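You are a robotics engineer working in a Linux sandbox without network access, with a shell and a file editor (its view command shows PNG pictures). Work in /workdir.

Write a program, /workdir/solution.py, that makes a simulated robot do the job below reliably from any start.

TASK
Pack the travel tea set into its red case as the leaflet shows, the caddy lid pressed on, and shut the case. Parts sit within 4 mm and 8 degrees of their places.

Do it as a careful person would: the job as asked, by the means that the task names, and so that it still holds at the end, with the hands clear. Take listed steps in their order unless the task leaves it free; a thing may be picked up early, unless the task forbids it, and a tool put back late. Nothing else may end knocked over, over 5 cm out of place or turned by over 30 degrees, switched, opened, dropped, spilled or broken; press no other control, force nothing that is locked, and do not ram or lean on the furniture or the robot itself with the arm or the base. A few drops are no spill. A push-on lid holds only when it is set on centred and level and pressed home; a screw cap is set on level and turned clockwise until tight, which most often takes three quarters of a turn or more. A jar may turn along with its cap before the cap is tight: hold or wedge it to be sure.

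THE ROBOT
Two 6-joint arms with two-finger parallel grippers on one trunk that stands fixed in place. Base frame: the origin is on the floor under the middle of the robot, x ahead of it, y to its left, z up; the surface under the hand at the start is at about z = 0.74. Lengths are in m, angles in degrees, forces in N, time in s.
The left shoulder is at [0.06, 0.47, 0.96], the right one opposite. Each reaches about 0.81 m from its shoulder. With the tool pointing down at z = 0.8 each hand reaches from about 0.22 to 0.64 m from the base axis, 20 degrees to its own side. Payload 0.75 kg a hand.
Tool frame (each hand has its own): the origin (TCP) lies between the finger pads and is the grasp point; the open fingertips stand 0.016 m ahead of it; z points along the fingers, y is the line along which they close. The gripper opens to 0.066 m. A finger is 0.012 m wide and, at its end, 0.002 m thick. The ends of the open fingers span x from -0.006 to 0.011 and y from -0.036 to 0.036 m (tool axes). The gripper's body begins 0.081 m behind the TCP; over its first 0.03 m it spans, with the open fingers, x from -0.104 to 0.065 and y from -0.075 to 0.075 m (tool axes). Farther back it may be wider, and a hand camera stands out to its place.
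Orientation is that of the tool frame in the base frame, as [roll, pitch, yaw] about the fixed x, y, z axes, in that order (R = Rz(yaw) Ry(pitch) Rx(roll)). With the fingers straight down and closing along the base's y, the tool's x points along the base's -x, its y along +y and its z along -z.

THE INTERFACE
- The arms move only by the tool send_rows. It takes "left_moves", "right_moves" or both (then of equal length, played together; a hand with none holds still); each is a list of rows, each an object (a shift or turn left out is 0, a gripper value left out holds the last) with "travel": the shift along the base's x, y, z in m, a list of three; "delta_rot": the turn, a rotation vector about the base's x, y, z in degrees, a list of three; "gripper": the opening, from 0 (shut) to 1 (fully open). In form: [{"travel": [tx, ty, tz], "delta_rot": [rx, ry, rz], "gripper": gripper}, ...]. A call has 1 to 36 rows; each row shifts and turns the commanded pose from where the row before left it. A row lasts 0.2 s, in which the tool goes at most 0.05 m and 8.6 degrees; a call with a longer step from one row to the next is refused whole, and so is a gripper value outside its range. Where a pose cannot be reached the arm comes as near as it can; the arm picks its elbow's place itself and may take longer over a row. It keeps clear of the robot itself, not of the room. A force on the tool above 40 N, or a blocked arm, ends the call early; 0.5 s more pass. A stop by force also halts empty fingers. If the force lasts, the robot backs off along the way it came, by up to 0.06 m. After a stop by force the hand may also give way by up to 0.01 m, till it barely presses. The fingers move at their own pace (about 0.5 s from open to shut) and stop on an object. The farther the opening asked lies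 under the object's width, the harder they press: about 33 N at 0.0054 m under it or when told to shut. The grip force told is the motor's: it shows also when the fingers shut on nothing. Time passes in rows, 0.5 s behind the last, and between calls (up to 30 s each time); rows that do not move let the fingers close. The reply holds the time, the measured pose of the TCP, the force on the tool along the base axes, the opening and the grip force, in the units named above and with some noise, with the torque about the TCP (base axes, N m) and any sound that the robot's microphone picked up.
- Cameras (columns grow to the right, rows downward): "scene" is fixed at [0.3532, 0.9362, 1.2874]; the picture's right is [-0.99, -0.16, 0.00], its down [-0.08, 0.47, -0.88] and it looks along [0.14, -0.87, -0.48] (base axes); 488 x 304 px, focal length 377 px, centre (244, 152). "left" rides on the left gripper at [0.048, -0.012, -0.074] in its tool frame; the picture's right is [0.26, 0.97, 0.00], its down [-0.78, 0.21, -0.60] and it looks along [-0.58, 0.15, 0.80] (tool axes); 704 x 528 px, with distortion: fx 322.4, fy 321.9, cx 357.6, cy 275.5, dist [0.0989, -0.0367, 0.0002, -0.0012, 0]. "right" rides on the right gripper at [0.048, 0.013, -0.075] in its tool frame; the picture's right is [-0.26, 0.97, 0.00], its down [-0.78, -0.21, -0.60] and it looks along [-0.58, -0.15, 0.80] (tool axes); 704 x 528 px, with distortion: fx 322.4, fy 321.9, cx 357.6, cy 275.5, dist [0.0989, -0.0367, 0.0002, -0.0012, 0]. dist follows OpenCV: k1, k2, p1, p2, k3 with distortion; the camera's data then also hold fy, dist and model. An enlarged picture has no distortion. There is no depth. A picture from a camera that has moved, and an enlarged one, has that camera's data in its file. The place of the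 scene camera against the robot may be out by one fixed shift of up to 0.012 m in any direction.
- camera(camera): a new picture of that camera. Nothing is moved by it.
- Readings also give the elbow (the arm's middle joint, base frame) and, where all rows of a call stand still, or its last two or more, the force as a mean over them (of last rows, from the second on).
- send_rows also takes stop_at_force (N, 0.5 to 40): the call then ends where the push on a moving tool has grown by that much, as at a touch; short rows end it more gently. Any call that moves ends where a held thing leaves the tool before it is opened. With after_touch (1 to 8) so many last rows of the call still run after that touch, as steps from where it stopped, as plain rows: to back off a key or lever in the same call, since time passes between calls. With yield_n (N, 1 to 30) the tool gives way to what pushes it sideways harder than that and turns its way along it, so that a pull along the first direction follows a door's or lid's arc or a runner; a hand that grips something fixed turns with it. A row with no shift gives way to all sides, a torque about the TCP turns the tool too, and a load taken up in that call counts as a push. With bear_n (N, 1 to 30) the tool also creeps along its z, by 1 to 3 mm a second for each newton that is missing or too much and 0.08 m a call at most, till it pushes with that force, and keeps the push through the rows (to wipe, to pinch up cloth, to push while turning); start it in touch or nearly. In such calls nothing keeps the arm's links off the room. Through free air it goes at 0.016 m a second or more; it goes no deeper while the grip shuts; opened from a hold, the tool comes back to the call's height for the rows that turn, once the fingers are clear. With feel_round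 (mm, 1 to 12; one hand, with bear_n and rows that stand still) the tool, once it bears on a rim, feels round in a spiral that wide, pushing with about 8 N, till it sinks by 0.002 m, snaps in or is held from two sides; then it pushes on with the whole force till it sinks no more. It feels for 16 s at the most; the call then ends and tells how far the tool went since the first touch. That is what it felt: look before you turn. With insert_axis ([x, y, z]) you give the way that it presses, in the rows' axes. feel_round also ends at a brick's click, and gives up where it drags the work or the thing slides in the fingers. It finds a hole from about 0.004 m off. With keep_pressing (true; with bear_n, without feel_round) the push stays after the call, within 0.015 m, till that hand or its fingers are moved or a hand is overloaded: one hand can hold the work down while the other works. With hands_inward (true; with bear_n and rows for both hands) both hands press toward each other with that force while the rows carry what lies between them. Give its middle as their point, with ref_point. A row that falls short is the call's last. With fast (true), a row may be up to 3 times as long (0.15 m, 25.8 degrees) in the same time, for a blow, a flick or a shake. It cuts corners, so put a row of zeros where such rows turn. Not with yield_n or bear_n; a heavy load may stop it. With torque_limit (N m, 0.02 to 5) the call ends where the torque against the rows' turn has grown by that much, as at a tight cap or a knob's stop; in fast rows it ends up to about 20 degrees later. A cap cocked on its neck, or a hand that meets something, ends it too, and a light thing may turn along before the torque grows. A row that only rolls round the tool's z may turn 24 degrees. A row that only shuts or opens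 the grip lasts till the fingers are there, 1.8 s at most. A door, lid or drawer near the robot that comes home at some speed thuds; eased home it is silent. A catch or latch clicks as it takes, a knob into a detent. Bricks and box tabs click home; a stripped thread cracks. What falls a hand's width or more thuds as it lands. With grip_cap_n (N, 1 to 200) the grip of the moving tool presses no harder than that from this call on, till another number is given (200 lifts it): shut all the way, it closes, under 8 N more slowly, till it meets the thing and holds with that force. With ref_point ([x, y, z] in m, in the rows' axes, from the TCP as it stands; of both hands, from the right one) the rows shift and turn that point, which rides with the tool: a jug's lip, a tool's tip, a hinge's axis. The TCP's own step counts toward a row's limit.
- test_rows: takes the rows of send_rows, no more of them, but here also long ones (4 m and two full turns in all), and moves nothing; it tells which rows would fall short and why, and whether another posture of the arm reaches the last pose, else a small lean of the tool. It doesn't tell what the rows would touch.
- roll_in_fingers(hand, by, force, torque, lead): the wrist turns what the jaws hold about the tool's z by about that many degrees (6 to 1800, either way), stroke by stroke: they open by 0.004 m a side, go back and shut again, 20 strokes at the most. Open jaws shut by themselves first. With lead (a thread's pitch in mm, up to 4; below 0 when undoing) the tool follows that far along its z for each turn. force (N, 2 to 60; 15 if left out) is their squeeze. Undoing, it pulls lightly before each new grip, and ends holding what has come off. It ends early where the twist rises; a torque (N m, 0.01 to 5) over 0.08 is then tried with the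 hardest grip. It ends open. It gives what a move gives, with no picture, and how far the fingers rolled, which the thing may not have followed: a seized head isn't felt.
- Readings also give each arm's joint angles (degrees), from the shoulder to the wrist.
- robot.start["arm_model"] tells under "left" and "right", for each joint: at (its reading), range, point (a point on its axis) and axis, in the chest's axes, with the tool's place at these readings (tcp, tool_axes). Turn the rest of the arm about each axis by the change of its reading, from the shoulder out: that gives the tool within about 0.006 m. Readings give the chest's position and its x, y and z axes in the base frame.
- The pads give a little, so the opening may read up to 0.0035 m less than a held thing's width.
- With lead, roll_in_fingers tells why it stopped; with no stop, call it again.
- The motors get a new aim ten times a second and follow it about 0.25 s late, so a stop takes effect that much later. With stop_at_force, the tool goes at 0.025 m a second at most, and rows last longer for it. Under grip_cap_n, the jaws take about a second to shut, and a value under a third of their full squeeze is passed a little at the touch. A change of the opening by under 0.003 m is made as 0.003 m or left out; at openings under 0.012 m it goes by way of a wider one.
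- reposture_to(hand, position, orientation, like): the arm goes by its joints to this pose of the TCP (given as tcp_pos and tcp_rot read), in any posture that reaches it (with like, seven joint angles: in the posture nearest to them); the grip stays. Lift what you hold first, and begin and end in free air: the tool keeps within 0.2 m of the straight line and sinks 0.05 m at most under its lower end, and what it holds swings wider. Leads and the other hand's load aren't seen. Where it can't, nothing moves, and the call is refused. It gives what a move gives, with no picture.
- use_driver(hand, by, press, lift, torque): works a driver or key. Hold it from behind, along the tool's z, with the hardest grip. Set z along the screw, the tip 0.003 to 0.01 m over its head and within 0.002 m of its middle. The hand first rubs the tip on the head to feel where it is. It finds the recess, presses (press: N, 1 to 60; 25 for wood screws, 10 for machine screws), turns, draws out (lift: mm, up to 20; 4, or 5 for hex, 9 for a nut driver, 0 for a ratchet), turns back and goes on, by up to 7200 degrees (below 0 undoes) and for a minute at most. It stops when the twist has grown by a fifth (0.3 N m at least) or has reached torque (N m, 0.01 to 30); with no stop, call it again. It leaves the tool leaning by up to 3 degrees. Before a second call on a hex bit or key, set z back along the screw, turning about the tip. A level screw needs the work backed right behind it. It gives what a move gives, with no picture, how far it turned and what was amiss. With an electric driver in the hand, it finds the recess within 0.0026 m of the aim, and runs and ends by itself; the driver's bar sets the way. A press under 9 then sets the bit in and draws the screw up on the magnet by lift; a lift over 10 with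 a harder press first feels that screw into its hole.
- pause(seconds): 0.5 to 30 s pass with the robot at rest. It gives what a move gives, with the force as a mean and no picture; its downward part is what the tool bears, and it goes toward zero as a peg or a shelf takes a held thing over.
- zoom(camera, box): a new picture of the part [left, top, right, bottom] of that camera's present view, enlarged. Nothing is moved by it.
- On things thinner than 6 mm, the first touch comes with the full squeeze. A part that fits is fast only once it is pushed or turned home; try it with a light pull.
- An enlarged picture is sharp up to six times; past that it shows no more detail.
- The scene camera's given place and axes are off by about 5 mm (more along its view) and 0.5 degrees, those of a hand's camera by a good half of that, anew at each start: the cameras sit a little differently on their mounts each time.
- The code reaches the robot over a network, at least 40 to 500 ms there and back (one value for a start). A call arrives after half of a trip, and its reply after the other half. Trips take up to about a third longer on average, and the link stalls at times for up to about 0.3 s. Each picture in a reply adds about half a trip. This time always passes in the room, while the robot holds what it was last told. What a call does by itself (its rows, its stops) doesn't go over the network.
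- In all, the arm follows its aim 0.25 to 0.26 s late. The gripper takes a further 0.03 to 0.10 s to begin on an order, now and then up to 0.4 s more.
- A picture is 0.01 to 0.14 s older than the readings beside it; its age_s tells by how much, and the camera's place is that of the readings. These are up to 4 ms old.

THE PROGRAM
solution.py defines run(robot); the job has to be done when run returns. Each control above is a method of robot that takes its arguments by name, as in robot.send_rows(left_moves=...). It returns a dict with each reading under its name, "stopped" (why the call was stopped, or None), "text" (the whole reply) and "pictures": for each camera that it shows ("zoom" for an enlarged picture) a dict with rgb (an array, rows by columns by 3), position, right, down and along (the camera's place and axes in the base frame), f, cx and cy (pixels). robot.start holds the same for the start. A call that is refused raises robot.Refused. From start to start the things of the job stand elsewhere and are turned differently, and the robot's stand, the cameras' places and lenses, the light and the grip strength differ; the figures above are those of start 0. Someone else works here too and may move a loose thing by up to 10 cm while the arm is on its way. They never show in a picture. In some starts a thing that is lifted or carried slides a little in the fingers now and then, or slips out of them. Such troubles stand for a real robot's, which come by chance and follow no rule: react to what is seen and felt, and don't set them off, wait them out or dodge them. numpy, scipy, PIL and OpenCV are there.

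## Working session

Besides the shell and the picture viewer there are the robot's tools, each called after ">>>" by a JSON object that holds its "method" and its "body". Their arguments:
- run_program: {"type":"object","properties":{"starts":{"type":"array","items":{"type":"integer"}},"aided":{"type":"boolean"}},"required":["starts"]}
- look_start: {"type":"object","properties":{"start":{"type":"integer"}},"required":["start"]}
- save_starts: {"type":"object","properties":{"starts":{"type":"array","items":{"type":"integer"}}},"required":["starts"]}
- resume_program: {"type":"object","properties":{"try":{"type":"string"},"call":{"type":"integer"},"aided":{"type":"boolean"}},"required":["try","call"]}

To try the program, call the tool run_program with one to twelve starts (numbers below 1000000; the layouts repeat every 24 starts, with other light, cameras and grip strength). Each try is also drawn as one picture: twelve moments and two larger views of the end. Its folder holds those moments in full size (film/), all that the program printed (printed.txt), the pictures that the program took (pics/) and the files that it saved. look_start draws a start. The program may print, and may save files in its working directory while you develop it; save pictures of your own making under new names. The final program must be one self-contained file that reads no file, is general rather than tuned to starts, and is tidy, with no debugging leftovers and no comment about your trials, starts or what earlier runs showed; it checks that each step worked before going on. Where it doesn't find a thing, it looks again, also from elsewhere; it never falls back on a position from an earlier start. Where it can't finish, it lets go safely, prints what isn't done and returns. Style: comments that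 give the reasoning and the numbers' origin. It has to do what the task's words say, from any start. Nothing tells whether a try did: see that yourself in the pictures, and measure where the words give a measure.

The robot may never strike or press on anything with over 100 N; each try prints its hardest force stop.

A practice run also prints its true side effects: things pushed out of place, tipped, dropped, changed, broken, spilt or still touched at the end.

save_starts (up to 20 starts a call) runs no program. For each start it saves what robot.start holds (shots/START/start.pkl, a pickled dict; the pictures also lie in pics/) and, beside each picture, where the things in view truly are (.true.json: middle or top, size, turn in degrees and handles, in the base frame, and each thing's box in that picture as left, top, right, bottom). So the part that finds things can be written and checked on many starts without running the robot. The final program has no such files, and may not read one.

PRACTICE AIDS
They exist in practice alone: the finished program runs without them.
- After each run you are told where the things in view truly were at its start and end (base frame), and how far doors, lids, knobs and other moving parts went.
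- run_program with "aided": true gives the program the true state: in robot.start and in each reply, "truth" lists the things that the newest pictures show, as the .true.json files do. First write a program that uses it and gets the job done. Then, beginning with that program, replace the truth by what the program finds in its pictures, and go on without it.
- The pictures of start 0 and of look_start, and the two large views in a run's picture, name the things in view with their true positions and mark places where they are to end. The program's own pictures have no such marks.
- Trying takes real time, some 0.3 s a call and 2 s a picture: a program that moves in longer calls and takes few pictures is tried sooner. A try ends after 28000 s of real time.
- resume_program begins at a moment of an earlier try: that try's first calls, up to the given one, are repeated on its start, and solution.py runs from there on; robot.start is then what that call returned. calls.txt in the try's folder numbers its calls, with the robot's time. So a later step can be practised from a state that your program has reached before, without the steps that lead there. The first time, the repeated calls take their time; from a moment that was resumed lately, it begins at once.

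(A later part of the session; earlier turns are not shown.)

```bash
cd /workdir && diff -r src /tmp/src_028 && echo same; ls runs | tail -40; cat dev/t85.py; cat dev/snap.py; cat dev/n.sh
```

```text
same
023_start8
024_start0
025_start11
025_start13
025_start15
025_start16
025_start17
025_start18
025_start19
025_start2
025_start20
025_start21
025_start22
025_start23
026_start16
026_start25
026_start27
026_start28
026_start29
026_start30
026_start31
026_start33
026_start37
026_start38
026_start39
026_start45
027_start24
027_start26
027_start27
027_start28
027_start32
027_start34
027_start35
027_start36
027_start39
027_start41
027_start42
027_start43
028_start27
028_start39
# per seating: elbow angle against attempts
from snap import *
import collections
E=collections.defaultdict(list)
for f in [f for r in sys.argv[1:] for f in sorted(glob.glob(f'/workdir/runs/{r}_start*'))]:
    st,L,K=pickle.load(open(f+'/log.pkl','rb'));F=K['fits'];n=0;parts=tea_set()
    for k,(c,label,pts,pose,hits,share) in enumerate(F[:-1]):
        if label=='held' and F[k+1][:2]==(c,'case'):
            a=next(a for a in K['snap'][c]['arms'] if a['held'] is not None);part=parts[a['held']]
            nxt=next((j for j in range(k+2,len(F)-1) if F[j][1] in('held',part.name)),None)
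            if nxt is None:continue
            n+=1
            if n==1:j0=a['joints']/DEG
            if F[nxt][1]!='held' or F[nxt+1][:2]!=(F[nxt][0],'case'):
                E[(part.play<=1.5*MM,int(min(j0[2],60)//5*5))].append(part.name[:2]+str(n) if n>1 else '.');n=0
for k in sorted(E):P(k,len(E[k]),' '.join(x for x in E[k] if x!='.'))
from replay import *
import sys,warnings;warnings.simplefilter('ignore')
P=lib._print
def load(run,label):
    R=Replay(run);sc=R.scene;sc.__class__=Packer;restore(sc,R.keep['snap'][label]);sc.R=R;return sc
def draw(sc,path=(),pts=()):
    im=np.full((330,560,3),255,np.uint8);px=lambda p:np.int32(np.c_[(0.65-p[:,1])*400,(0.95-p[:,0])*400])
    def poly(s,c):cv2.polylines(im,[cv2.convexHull(px(s.corners()))],True,c,1)
    for c in path:
        for s in case_solids(c)[0:6:5]:poly(s,(200,220,255))
    for s in sc.solids()+[sc.table]:poly(s,(0,0,0))
    for p in sc.parts:
        if p.pose is not None:cv2.putText(im,p.name[:2]+p.name[-2:],tuple(px(p.pose[None,:3,3])[0]-(10,0)),0,.33,(0,0,200))
    for q in pts:cv2.circle(im,tuple(px(q[None])[0]),1,(0,160,0))
    return im
#!/bin/bash
# n.sh RUN a b [pattern] : notes between calls a and b
awk -v a=$2 -v b=$3 '{k=substr($1,2)+0; if(k>=a&&k<=b)print}' /workdir/runs/$1/notes.txt | grep -E "${4:-.}" | grep -v "find \|  slid" | sed 's/  */ /g' | cut -c1-${5:-150}
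```

```bash
cd /workdir && cat dev/devhead.py; cat dev/fin.py; cat src/60_scene.py | sed -n 1,200p
```

```text
# ---- DEV ----
import pickle, time
LOG=[];NOTES=[]
def fmt(v):
    if isinstance(v,(np.ndarray,list,tuple)) and len(v) and not isinstance(v[0],str): return np.array2string(np.asarray(v,float),precision=2,suppress_small=True,separator=',',max_line_width=300).replace(' ','')
    return f'{v:.2f}' if isinstance(v,(float,np.floating)) else str(v)
def note(*a,**k):
    s=f'[{len(LOG)}] '+' '.join(map(fmt,a))+' '+' '.join(f'{n}={fmt(v)}' for n,v in k.items());NOTES.append(s)
    if globals().get('ECHO'):_print(s)
_print=print
def print(*a,**k):
    note("PRINT",*a)
    if not str(a[0]).startswith(('Trouble','A view')):_print(str(a[0])[:60])
class Recorder:
    def __init__(s,r): s._r=r;s.start=r.start;s.Refused=r.Refused
    def __getattr__(s,n):
        def call(**k):
            o=getattr(s._r,n)(**k);e=dict(o);e['pictures']={c:{a:b for a,b in p.items() if a!='rgb'} for c,p in o['pictures'].items()}
            LOG.append((n,k,e))
            if o['stopped']:note('STOPPED',o['stopped'])
            for line in o['text'].split('\n'):
                if 'sound' in line or 'heard' in line:note('SOUND',line)
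            return o
        return call
def truth_of(name):
    for n,k,o in LOG[::-1]:
        if o['pictures']: return [t for t in o.get('truth',[]) if t['name'].endswith(name)]
    return []
def dev_run(f,robot):
    t0=time.time();c0=time.process_time()
    try: f(Recorder(robot))
    finally:
        note('real',time.time()-t0,'cpu',time.process_time()-c0)
        st=dict(robot.start);st['pictures']={c:{a:b for a,b in p.items() if a!='rgb'} for c,p in st['pictures'].items()}
        pickle.dump((st,LOG,globals().get('KEEP')),open('log.pkl','wb'));open('notes.txt','w').write('\n'.join(NOTES)+'\n')
KEEP={'snap':{},'fits':[]};SC=[]
def state_of(sc):
    ix=lambda p:None if p is None else sc.parts.index(p)
    return pickle.loads(pickle.dumps(dict(case=sc.case,lid=sc.lid_angle,table=vars(sc.table),fixtures=[vars(f) for f in sc.fixtures],
      parts=[{k:v for k,v in vars(p).items() if k in('pose','packed','offset','name')} for p in sc.parts],
      arms=[{**{k:v for k,v in vars(a).items() if k not in('robot','lens')},'held':ix(a.held)} for a in sc.arms])))
def restore(sc,st):
    sc.case,sc.lid_angle=st['case'],st['lid'];sc.table=Solid(**st['table']);sc.fixtures=[Solid(**f) for f in st['fixtures']]
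    for p,d in zip(sc.parts,st['parts']):p.pose,p.packed=d['pose'],d['packed']
    for a,d in zip(sc.arms,st['arms']):vars(a).update(d);a.held=None if d['held'] is None else sc.parts[d['held']]
_si=Scene.__init__
def _sinit(s,robot): _si(s,robot);SC[:]=[s]
Scene.__init__=_sinit
_vi=View.__init__
def _vinit(s,arm):
    _vi(s,arm);s.call=len(LOG)-1
    if LOG:KEEP['snap'][s.call]=state_of(SC[0])
View.__init__=_vinit
def mark(label): KEEP['snap'][label]=state_of(SC[0]);KEEP.setdefault('marks',{})[label]=len(LOG);note('=====',label,'t',next((o['clock'] for n,k,o in LOG[::-1] if 'clock' in o),0))
def shown(label,view,outline,fit,six):
    KEEP['fits'].append((view.call,label,outline[:,0].astype('f4')[view.trace(outline,fit.pose)[2]],fit.pose,fit.hits,fit.share))
    note('  see',label,f'{fit.hits}/{fit.seen}',np.round(six/([MM]*3+[DEG]*3),1))
def resumed(cls,robot,folder,label):
    st,_,keep=pickle.load(open(f'/workdir/runs/{folder}/log.pkl','rb'))
    for p in st['pictures'].values():p['rgb']=np.zeros((528,704,3))
    now=robot.start;robot.start=robot._r.start=st;sc=cls(robot);restore(sc,keep['snap'][label])
    return sc
TRACE=[]
def trace():
    note('    low',len(TRACE),' '.join('%.1f,%.1f,%.1f'%tuple(-o/MM) for o in TRACE[-7:]));KEEP.setdefault('low',[]).append((len(LOG),np.array(TRACE)));TRACE.clear()
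# fin.py RUN... : the last true pose of each part against its place (aided runs)
from snap import *
for f in [f for r in sys.argv[1:] for f in sorted(glob.glob(f'/workdir/runs/{r}_start*'))]:
    st,L,K=pickle.load(open(f+'/log.pkl','rb'));parts=tea_set();res={};case=None;lid=None
    for n,k,o in L:
        T=o.get('truth',[]);tc=[t for t in T if t['name']=='tea case']
        if tc:case=upright((*tc[0]['centre'][:2],.77),tc[0]['yaw']*DEG)
        if case is None:continue
        for t in T:
            if t['name'] not in KIND:continue
            c=upright(t['centre'],t['yaw']*DEG)@frame((0,{'clay teapot':.007,'porcelain jug':.005}.get(t['name'],0),0))
            p=min((p for p in parts if p.kind==KIND[t['name']]),key=lambda p:norm((p.seat(case)-c)[:2,3]))
            off=inverse(p.seat(case))@c;d=norm(off[:3,3]-p.height/2*UP)/MM
            if d<25 or p.kind!='cup':res[p.name]=(d,np.hypot(t.get('tilt',0),wrap(yaw_of(off),p.period)/DEG if p.period else 0))
    a=max(res,key=lambda n:res[n][0]);b=max(res,key=lambda n:res[n][1]);N=open(f+'/notes.txt').read()
    P(f[14:17]+'_'+f[23:],len(res),'parts; worst %s %.1f mm, %s %.0f deg'%(a,res[a][0],b,res[b][1]),'calls',len(L),*re.findall(r'SOUND.*?(snap|click|thud|crack)',N),'takes',N.count('] plan '),'troubles',N.count('Trouble'))

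# ---------------------------------------------------------------- the scene and moving in it

SKY = TABLE + 0.30                          # the open lid and the leaflet stay below this
LOW_THINGS = Solid.between(np.eye(4), (0.15, -0.9, TABLE), (1.1, 0.9, TABLE + 0.07))    # wherever the parts stand
POLAR_STEP = np.array([2.4 * DEG, 0.02, 0.02, 4 * DEG, 4 * DEG, 4 * DEG])     # each moves the hand by about 2 cm
SIGHTING_NOISE = np.array([0.25 * MM] * 3 + [0.07 * DEG] * 3)   # mostly the readings' rounding


class Scene:
    """What is known of the things on the table, and how the arms get about among them."""

    def __init__(self, robot):
        self.robot = robot
        self.arms = [Arm(robot, 'right'), Arm(robot, 'left')]
        # The robot's own deck, and each arm's foot and waist on it.
        self.body = [Solid.between(np.eye(4), (-0.3, -0.6, TABLE), (0.176, 0.6, 0.838))] + [
            Solid.between(frame(arm.shoulder), (-radius, -radius, -0.13), (radius, radius, top), True)
            for arm in self.arms for radius, top in ((0.11, -0.1), (0.065, 0.05))]
        self.case = None
        self.lid_angle = LID_OPEN
        self.parts = tea_set()
        # Until the table has been surveyed, all that might stand on it counts as being there,
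        # and the hands keep within the width of the robot's own stand.
        self.fixtures = [Solid.between(np.eye(4), (0.15, -0.9, TABLE), (1.1, 0.9, SKY - 0.02))]
        self.table = Solid.between(np.eye(4), (0.2, -0.6, 0), (0.85, 0.6, 2))
        self.busy = self.arms[0]            # the arm that was last sent somewhere
        self.random = np.random.default_rng(0)

    def solids(self, without=()):
        solids = self.body + self.fixtures + walls_round(self.table)
        if self.case is not None:
            tray, *lid, handle = case_solids(self.case, self.lid_angle)
            for name, pieces in (('tray', [tray]), ('lid', lid), ('handle', [handle])):
                solids += pieces * (name not in without)
        for part in self.parts:
            if part.pose is not None and part not in without:
                solids += part.solids()
            elif part.pose is None and part.lost_at is not None and 'lost' not in without:
                size = 0.1 + part.radius
                solids.append(Solid.between(frame(part.lost_at), (-size, -size, 0), (size, size, part.height), True))
        return solids

    def put_case(self, pose):
        """Notes a new pose of the case; what is packed goes along with it."""
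        pose = upright(pose[:3, 3], yaw_of(pose))
        for part in self.parts:
            if part.packed:
                part.pose = pose @ inverse(self.case) @ part.pose
        self.case = pose

    @contextlib.contextmanager
    def supposing(self, case=None, lid_angle=None, gone=(), more=()):
        """For planning: the scene with the case or its lid elsewhere, some parts gone or more solids."""
        before = self.case, self.lid_angle, self.fixtures, [part.pose for part in self.parts]
        if case is not None:
            self.put_case(case)
        if lid_angle is not None:
            self.lid_angle = lid_angle
        self.fixtures = self.fixtures + list(more)
        for part in gone:
            part.pose = None
        try:
            yield
        finally:
            self.case, self.lid_angle, self.fixtures, poses = before
            for part, pose in zip(self.parts, poses):
                part.pose = pose

    def loose_parts(self):
        return [part for part in self.parts if part.pose is not None and not part.packed
                and all(part is not arm.held for arm in self.arms)]

    # -- paths

    @staticmethod
    def polar(arm, tool):
        """A tool pose as heading, range and height from the shoulder, swing off plumb, and roll."""
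        x, y, _ = tool[:3, 3] - arm.shoulder
        heading = np.arctan2(y, x)
        rotation = turn('z', -heading) @ tool[:3, :3] @ DOWN
        return np.r_[heading, np.hypot(x, y), tool[2, 3], Rotation.from_matrix(rotation).as_euler('YXZ')]

    @staticmethod
    def sweep(arm, stations):
        """Tool poses through polar stations. Such a way stays in reach and never overwinds the wrist."""
        polars = np.concatenate([np.linspace(a, b, 2 * int(norm((b - a) / POLAR_STEP) / 2) + 3)[1:]
                                 for a, b in zip(stations, stations[1:]) if np.any(a != b)])
        heading, reach, z, pitch, lean, roll = polars.T
        place = np.c_[arm.shoulder[0] + reach * np.cos(heading), arm.shoulder[1] + reach * np.sin(heading), z]
        return frame(place, turn('z', heading) @ turn('y', pitch) @ turn('x', lean) @ turn('z', roll) @ DOWN)

    @staticmethod
    def detours(start, goal):
        """Lists of stations from start to goal, the low and short ones first."""
        yield [start, goal]
        for z in np.arange(max(start[2], goal[2]), SKY + 0.12, 0.02):
            above = [np.r_[end[:2], z, end[3:]] for end in (start, goal)]
            yield [start, *above, goal]
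            for reach in (0.5, 0.42, 0.34):
                if reach < max(start[1], goal[1]):
                    drawn_in = [np.r_[end[0], min(reach, end[1]), end[2:]] for end in above]
                    lifted = [np.r_[end[:2], min(z, end[2] + 0.08), end[3:]] for end in (start, goal)]
                    yield [start, lifted[0], *drawn_in, lifted[1], goal]

    def explore(self, start, goal, is_clear):
        """Stations from start to goal, or None: clear ways branch out at random from both, till two can be joined."""
        def nearest(ways, station):
            return ways[np.argmin(norm(([way[-1] for way in ways] - station) / POLAR_STEP))]

        trees = [[start]], [[goal]]
        low = np.minimum(start, goal) - POLAR_STEP * (10, 10, 0, 8, 4, 12)
        high = np.maximum(start, goal) + POLAR_STEP * (10, 3, 15, 8, 4, 12)
        for k in range(3000):
            target = self.random.uniform(low, high)
            way = nearest(trees[k % 2], target)
            way = way + [way[-1] + (target - way[-1]) * 3 / norm((target - way[-1]) / POLAR_STEP)]
            if is_clear(way[-2:]):
                trees[k % 2].append(way)
                rest = nearest(trees[1 - k % 2], way[-1])
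                if is_clear([way[-1], rest[-1]]):
                    stations = rest + way[::-1] if k % 2 else way + rest[::-1]
                    for i in range(len(stations) - 2, 0, -1):       # needless corners are cut
                        if is_clear(stations[i - 1:i + 2:2]):
                            del stations[i]
                    note('explored', k, len(stations))  #DEV
                    return stations
        return None

    def route(self, arm, tool, opening):
        """The lowest way to a tool pose that keeps clear of everything."""
        solids = self.solids(without=[arm.held])
        load = arm.held.corners(arm.hold) if arm.held else None
        ends = np.array([arm.tool, tool])
        at_ends = arm.clearance(ends, solids, opening, load)
        least_leeway = min(0.0, *arm.leeway(ends)) - 0.3 * DEG

        def lack(stations):
            """The moving arm strays by about 1 cm; less room than 18 mm will do only where an end has less."""
            tools = self.sweep(arm, stations)
            if arm.leeway(tools).min() < least_leeway or np.abs(np.diff(arm.joints_for(tools), axis=0)).max() > 1:
                return np.inf
            from_ends = norm(tools[:, None, :3, 3] - ends[:, :3, 3])
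            wanted = np.minimum(18 * MM, (at_ends - MM + 0.1 * from_ends).min(1))
            return np.max(wanted - arm.clearance(tools, solids, opening, load))

        start, goal = (self.polar(arm, end) for end in ends)
        best = (8 * MM, None)
        for stations in self.detours(start, goal):
            best = min(best, (lack(stations), stations), key=lambda way: way[0])
            if best[0] <= 0:
                break
        else:
            stations = self.explore(start, goal, lambda way: lack(way) < best[0] / 2) or best[1]
        if stations is None:
            raise Trouble(f'the {arm.side} arm has no clear way')
        return self.sweep(arm, stations)[1::2]

    def travel(self, arm, tool, opening=None):
        """Moves a hand through free air, the other arm first out of its way."""
        for other in self.arms:
            if other is not arm and self.in_the_way(other, arm, tool):
                self.park(other)
        self.busy = arm
        arm.follow(self.route(arm, tool, max(arm.opening, opening or 0)), opening, 0.6 if arm.held else 1.0)
        arm.reckon()

    @staticmethod
    def in_the_way(other, arm, tool):
        """Hands are 0.12 m in radius; the idle one keeps twice that and more to its own side."""
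        furthest = max(other.outward * tool[1, 3], other.outward * arm.tool[1, 3])
        return other.outward * other.tool[1, 3] < min(furthest + 0.32, 0.45)

    def park(self, arm):
        """Draws the hand back to before its own shoulder."""
        tools = frame(grid((arm.shoulder[0] + 0.24,), (arm.shoulder[1],), (TABLE + 0.18, SKY + 0.04)), DOWN)
        low_is_free = arm.clearance(tools, self.solids(), arm.opening)[0] > 0.03
        self.busy = arm
        arm.follow(self.route(arm, tools[0 if low_is_free else 1], arm.opening))

    # -- choosing where to look from

    def viewpoints(self, arm, targets, distances, count=500):
        """Random reachable and free tool poses from which the camera points at one of the targets."""
        uniform = self.random.uniform
        targets = targets[self.random.integers(len(targets), size=count)]
        heading = np.arctan2(*(targets - arm.shoulder).T[1::-1]) + uniform(-110, 110, count) * DEG
        rotations = tool_rotation(heading, uniform(-30, 35, count) * DEG, uniform(-30, 30, count) * DEG)
        # The picture is free of the fingers above its middle.
        sight = carry(inverse(arm.tool) @ arm.eye, uniform(*distances, (count, 1)) * [0, -0.28, 0.96])
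        tools = frame(targets - (rotations @ sight[..., None])[..., 0], rotations)
        tools = tools[(arm.leeway(tools) > 4 * DEG) & (tools[:, 2, 3] > TABLE + 0.06) & (tools[:, 0, 3] > 0.2)]
        load = arm.held.corners(arm.hold) if arm.held else None
        return tools[arm.clearance(tools, self.solids(without=[arm.held]), FULL_OPEN, load) > 30 * MM]

    def sight_of(self, arm, tools, points):
        """For each tool pose and point, 0 if it is hidden, else the sine of the view's steepness."""
        eyes = tools @ inverse(arm.tool) @ arm.eye
        free = arm.lens.free_of(finger_bodies(arm))
        free = cv2.erode(free, np.ones((25, 25), np.uint8), borderValue=0)
```

```bash
cd /workdir/dev && ./n.sh 028_start27 60 330 "low|plan|above|Trouble|see (scoop|tongs)|=====" 190 | head -70; ./n.sh 028_start39 40 200 "low|plan|above|Trouble|see (scoop|tongs)|=====" 190 | head -40
```

```text
[76] ===== place_case t 155.60 
[76] ===== pack tongs t 155.60 
[76] plan tongs left cost=0.72 direct=0.72 grip=[0.,10.,0.] via=None
[78] see tongs 139/166 [0.7,0.1,1.2,0.,-0.,0.1] 
[84] low 6 1.2,-1.1,17.1 4.5,-1.7,16.1 4.4,-2.1,12.7 3.7,-2.1,5.8 2.9,-0.7,1.0 2.6,-0.1,0.1 
[86] see tongs 146/166 [0.2,0.2,-0.5,-0.,-0.1,-0.] 
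[98] low 6 -0.4,0.3,5.0 -0.3,0.3,5.1 0.2,-0.5,5.1 1.7,-1.7,4.1 2.7,-2.6,2.9 1.4,-1.3,0.3 
[103] low 6 1.4,-1.3,5.8 0.3,-0.4,3.2 0.3,-0.4,2.2 0.7,-0.9,1.1 0.4,-1.1,0.4 -0.8,0.0,-1.2 
[111] low 9 -0.7,-5.2,4.2 -0.4,-3.5,3.1 -0.5,-3.5,2.8 -0.6,-3.5,2.4 -0.6,-3.7,1.9 -0.2,-3.2,1.0 -0.0,-2.3,-0.2 
[120] see tongs 377/468 [-1.3,-0.7,0.1,0.,-0.,-0.5] 
[120] above tongs 0.36 -0.52 -83.99 [-84.] 
[120] ===== pack scoop t 247.00 
[120] plan scoop right cost=5.52 direct=inf grip=[-5.24,14.08,20.65] via=[0.6,-0.32]
[123] see scoop 97/103 [-1.7,1.1,0.8,0.,0.,1.5] 
[129] low 6 1.4,-0.4,16.6 2.4,-0.1,15.3 2.0,-0.1,11.9 3.2,0.4,10.3 1.7,0.8,3.2 0.1,0.7,-0.3 
[131] see scoop 90/99 [0.2,-0.1,-0.4,0.,0.,-0.1] 
[143] low 7 0.5,-0.6,9.5 1.9,-0.3,9.9 2.7,-0.2,9.1 2.1,-0.5,7.0 1.7,-0.2,3.5 1.1,-0.5,0.6 0.2,0.3,-0.8 
[146] low 4 0.2,0.3,4.2 0.0,0.1,3.6 0.2,0.1,3.2 0.4,0.5,2.9 
[151] see scoop 93/100 [-0.1,0.6,-0.2,0.,0.,0.3] 
[151] plan scoop right cost=0.19 direct=0.19 grip=[0.,10.,0.] via=None
[153] see scoop 109/129 [0.,-0.2,-0.3,-0.,0.,0.1] 
[159] low 6 -0.7,0.9,16.4 1.7,1.7,17.5 3.4,1.5,13.9 3.7,0.8,7.1 2.0,0.3,1.7 1.2,0.1,-0.3 
[161] see scoop 115/129 [0.2,0.4,0.,-0.,-0.,-0.] 
[173] low 6 1.5,-1.4,4.6 1.4,-0.5,4.5 2.5,0.3,4.2 2.3,0.6,2.8 1.0,-0.1,0.7 0.9,-0.1,-0.3 
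[177] low 5 0.9,-0.1,5.2 0.6,0.5,4.9 0.4,0.3,3.5 0.2,-0.1,2.1 -0.5,-0.5,-0.5 
[199] low 23 0.6,4.5,2.1 0.5,4.4,2.1 0.5,4.4,2.1 0.5,4.6,2.0 0.5,4.5,2.0 0.4,4.5,2.0 0.3,4.3,2.1 
[208] see scoop 218/308 [1.2,2.3,0.,0.,-0.,179.9] 
[208] see scoop 267/307 [1.,4.,0.5,-0.5,-10.7,179.7] 
[208] above scoop 1.14 179.95 95.48 [-85.] 
[208] plan scoop right cost=0.32 direct=0.32 grip=[0.,10.,0.] via=None
[210] see scoop 94/106 [0.4,2.2,0.,-0.,-0.,179.8] 
[216] low 6 -0.2,-0.4,16.2 0.8,1.3,15.7 2.4,3.1,12.4 1.9,2.5,5.8 0.2,1.1,1.3 -0.1,0.8,-0.2 
[218] see scoop 57/106 [-1.2,-0.7,-0.,-0.,-0.,179.9] 
[218] see scoop 85/106 [0.6,5.2,6.,0.5,-44.,174.2] 
[229] low 6 1.3,0.6,5.5 2.4,1.6,5.1 2.0,1.7,3.8 0.0,0.3,0.6 0.1,0.3,0.4 0.4,0.5,0.3 
[236] low 8 0.6,0.4,4.8 0.6,0.4,4.2 0.9,0.6,3.9 0.6,0.3,3.1 0.6,0.4,2.1 0.6,0.1,1.1 0.4,-0.0,0.1 
[259] low 24 0.8,5.1,1.5 0.8,5.0,1.4 0.8,4.5,1.6 0.8,4.4,1.5 0.8,4.4,1.6 0.8,4.3,1.5 0.5,3.9,1.6 
[268] see scoop 199/311 [-1.,1.1,0.1,-0.,0.,-178.8] 
[268] see scoop 263/312 [-1.3,1.2,3.4,-6.4,3.2,-177.8] 
[268] above scoop 1.61 -177.90 97.62 [-82.] 
[268] plan scoop right cost=0.34 direct=0.34 grip=[0.,5.,0.] via=None
[270] see scoop 64/106 [-0.4,1.2,0.,0.,0.,-178.7] 
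[270] see scoop 86/106 [-0.9,0.5,3.4,-6.,-0.1,-177.8] 
[276] low 6 1.1,0.9,18.7 3.5,3.2,18.7 2.9,2.4,14.7 2.1,1.1,8.8 1.6,0.6,1.6 1.0,0.2,0.4 
[278] see scoop 49/106 [-0.8,0.4,0.,0.,0.,-177.6] 
[278] see scoop 85/106 [-1.3,0.6,3.5,-6.5,0.2,-177.8] 
[290] low 7 0.1,1.1,6.2 1.1,1.9,6.0 -0.0,0.9,3.3 -0.7,0.4,0.9 0.1,0.2,0.8 -0.1,0.1,0.6 0.4,0.1,0.3 
[295] low 6 0.4,0.1,5.8 0.5,0.2,5.7 0.8,0.8,5.1 0.8,0.6,3.7 1.0,0.9,2.2 -0.4,-0.7,0.3 
[314] low 20 -0.4,2.2,0.9 -0.3,2.2,0.9 -0.2,2.2,0.9 -0.3,2.2,1.0 -0.2,2.3,1.0 -0.2,2.3,1.0 -0.3,2.0,1.1 
[323] see scoop 245/307 [0.8,0.8,0.,0.,0.,-178.7] 
[323] above scoop 0.28 -178.70 96.41 [-84.] 
[323] ===== pack teapot t 490.30 
[323] plan teapot right cost=1.92 direct=1.92 grip=[120.,35.,0.] via=None
[76] ===== place_case t 148.70 
[84] low 6 -0.8,0.7,19.4 1.8,-1.1,19.8 2.3,-1.8,18.8 1.5,-1.3,11.9 0.7,-0.2,5.7 -0.2,0.6,-0.1 
[134] low 6 0.0,-0.2,18.6 1.2,1.3,18.7 2.9,2.9,14.1 1.4,1.5,7.6 0.9,0.5,0.7 0.8,0.4,0.2 
[153] ===== pack tongs t 318.40 
[153] plan tongs left cost=1.72 direct=1.72 grip=[180.,-0.,0.] via=None
[156] see tongs 141/156 [-0.4,0.6,-1.,-0.,-0.,-0.1] 
[161] low 5 1.9,1.4,15.5 4.1,0.1,13.6 3.3,0.4,8.2 4.0,-0.2,5.7 2.3,0.1,-0.7 
[163] see tongs 127/156 [-0.1,-0.2,-0.1,-0.,0.,0.1] 
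[175] low 6 -0.0,-0.3,4.5 -0.0,-0.3,2.3 0.1,-0.7,1.2 0.1,-0.7,1.2 0.3,-0.9,1.2 -0.7,0.7,-4.4 
[179] low 5 -0.7,0.7,1.1 -0.9,1.1,0.5 0.1,-0.1,2.9 0.5,-0.6,3.1 0.6,-0.5,3.1 
[186] low 5 -0.1,0.7,7.3 0.1,0.0,7.5 0.9,-1.0,8.2 1.0,-1.6,4.1 0.4,-0.3,-1.4 
[192] low 7 0.4,-0.3,4.1 -0.7,0.5,1.5 -0.6,0.5,0.9 -0.7,0.7,0.9 -0.6,0.5,1.1 -0.5,0.4,1.1 0.8,-1.3,0.1 
```

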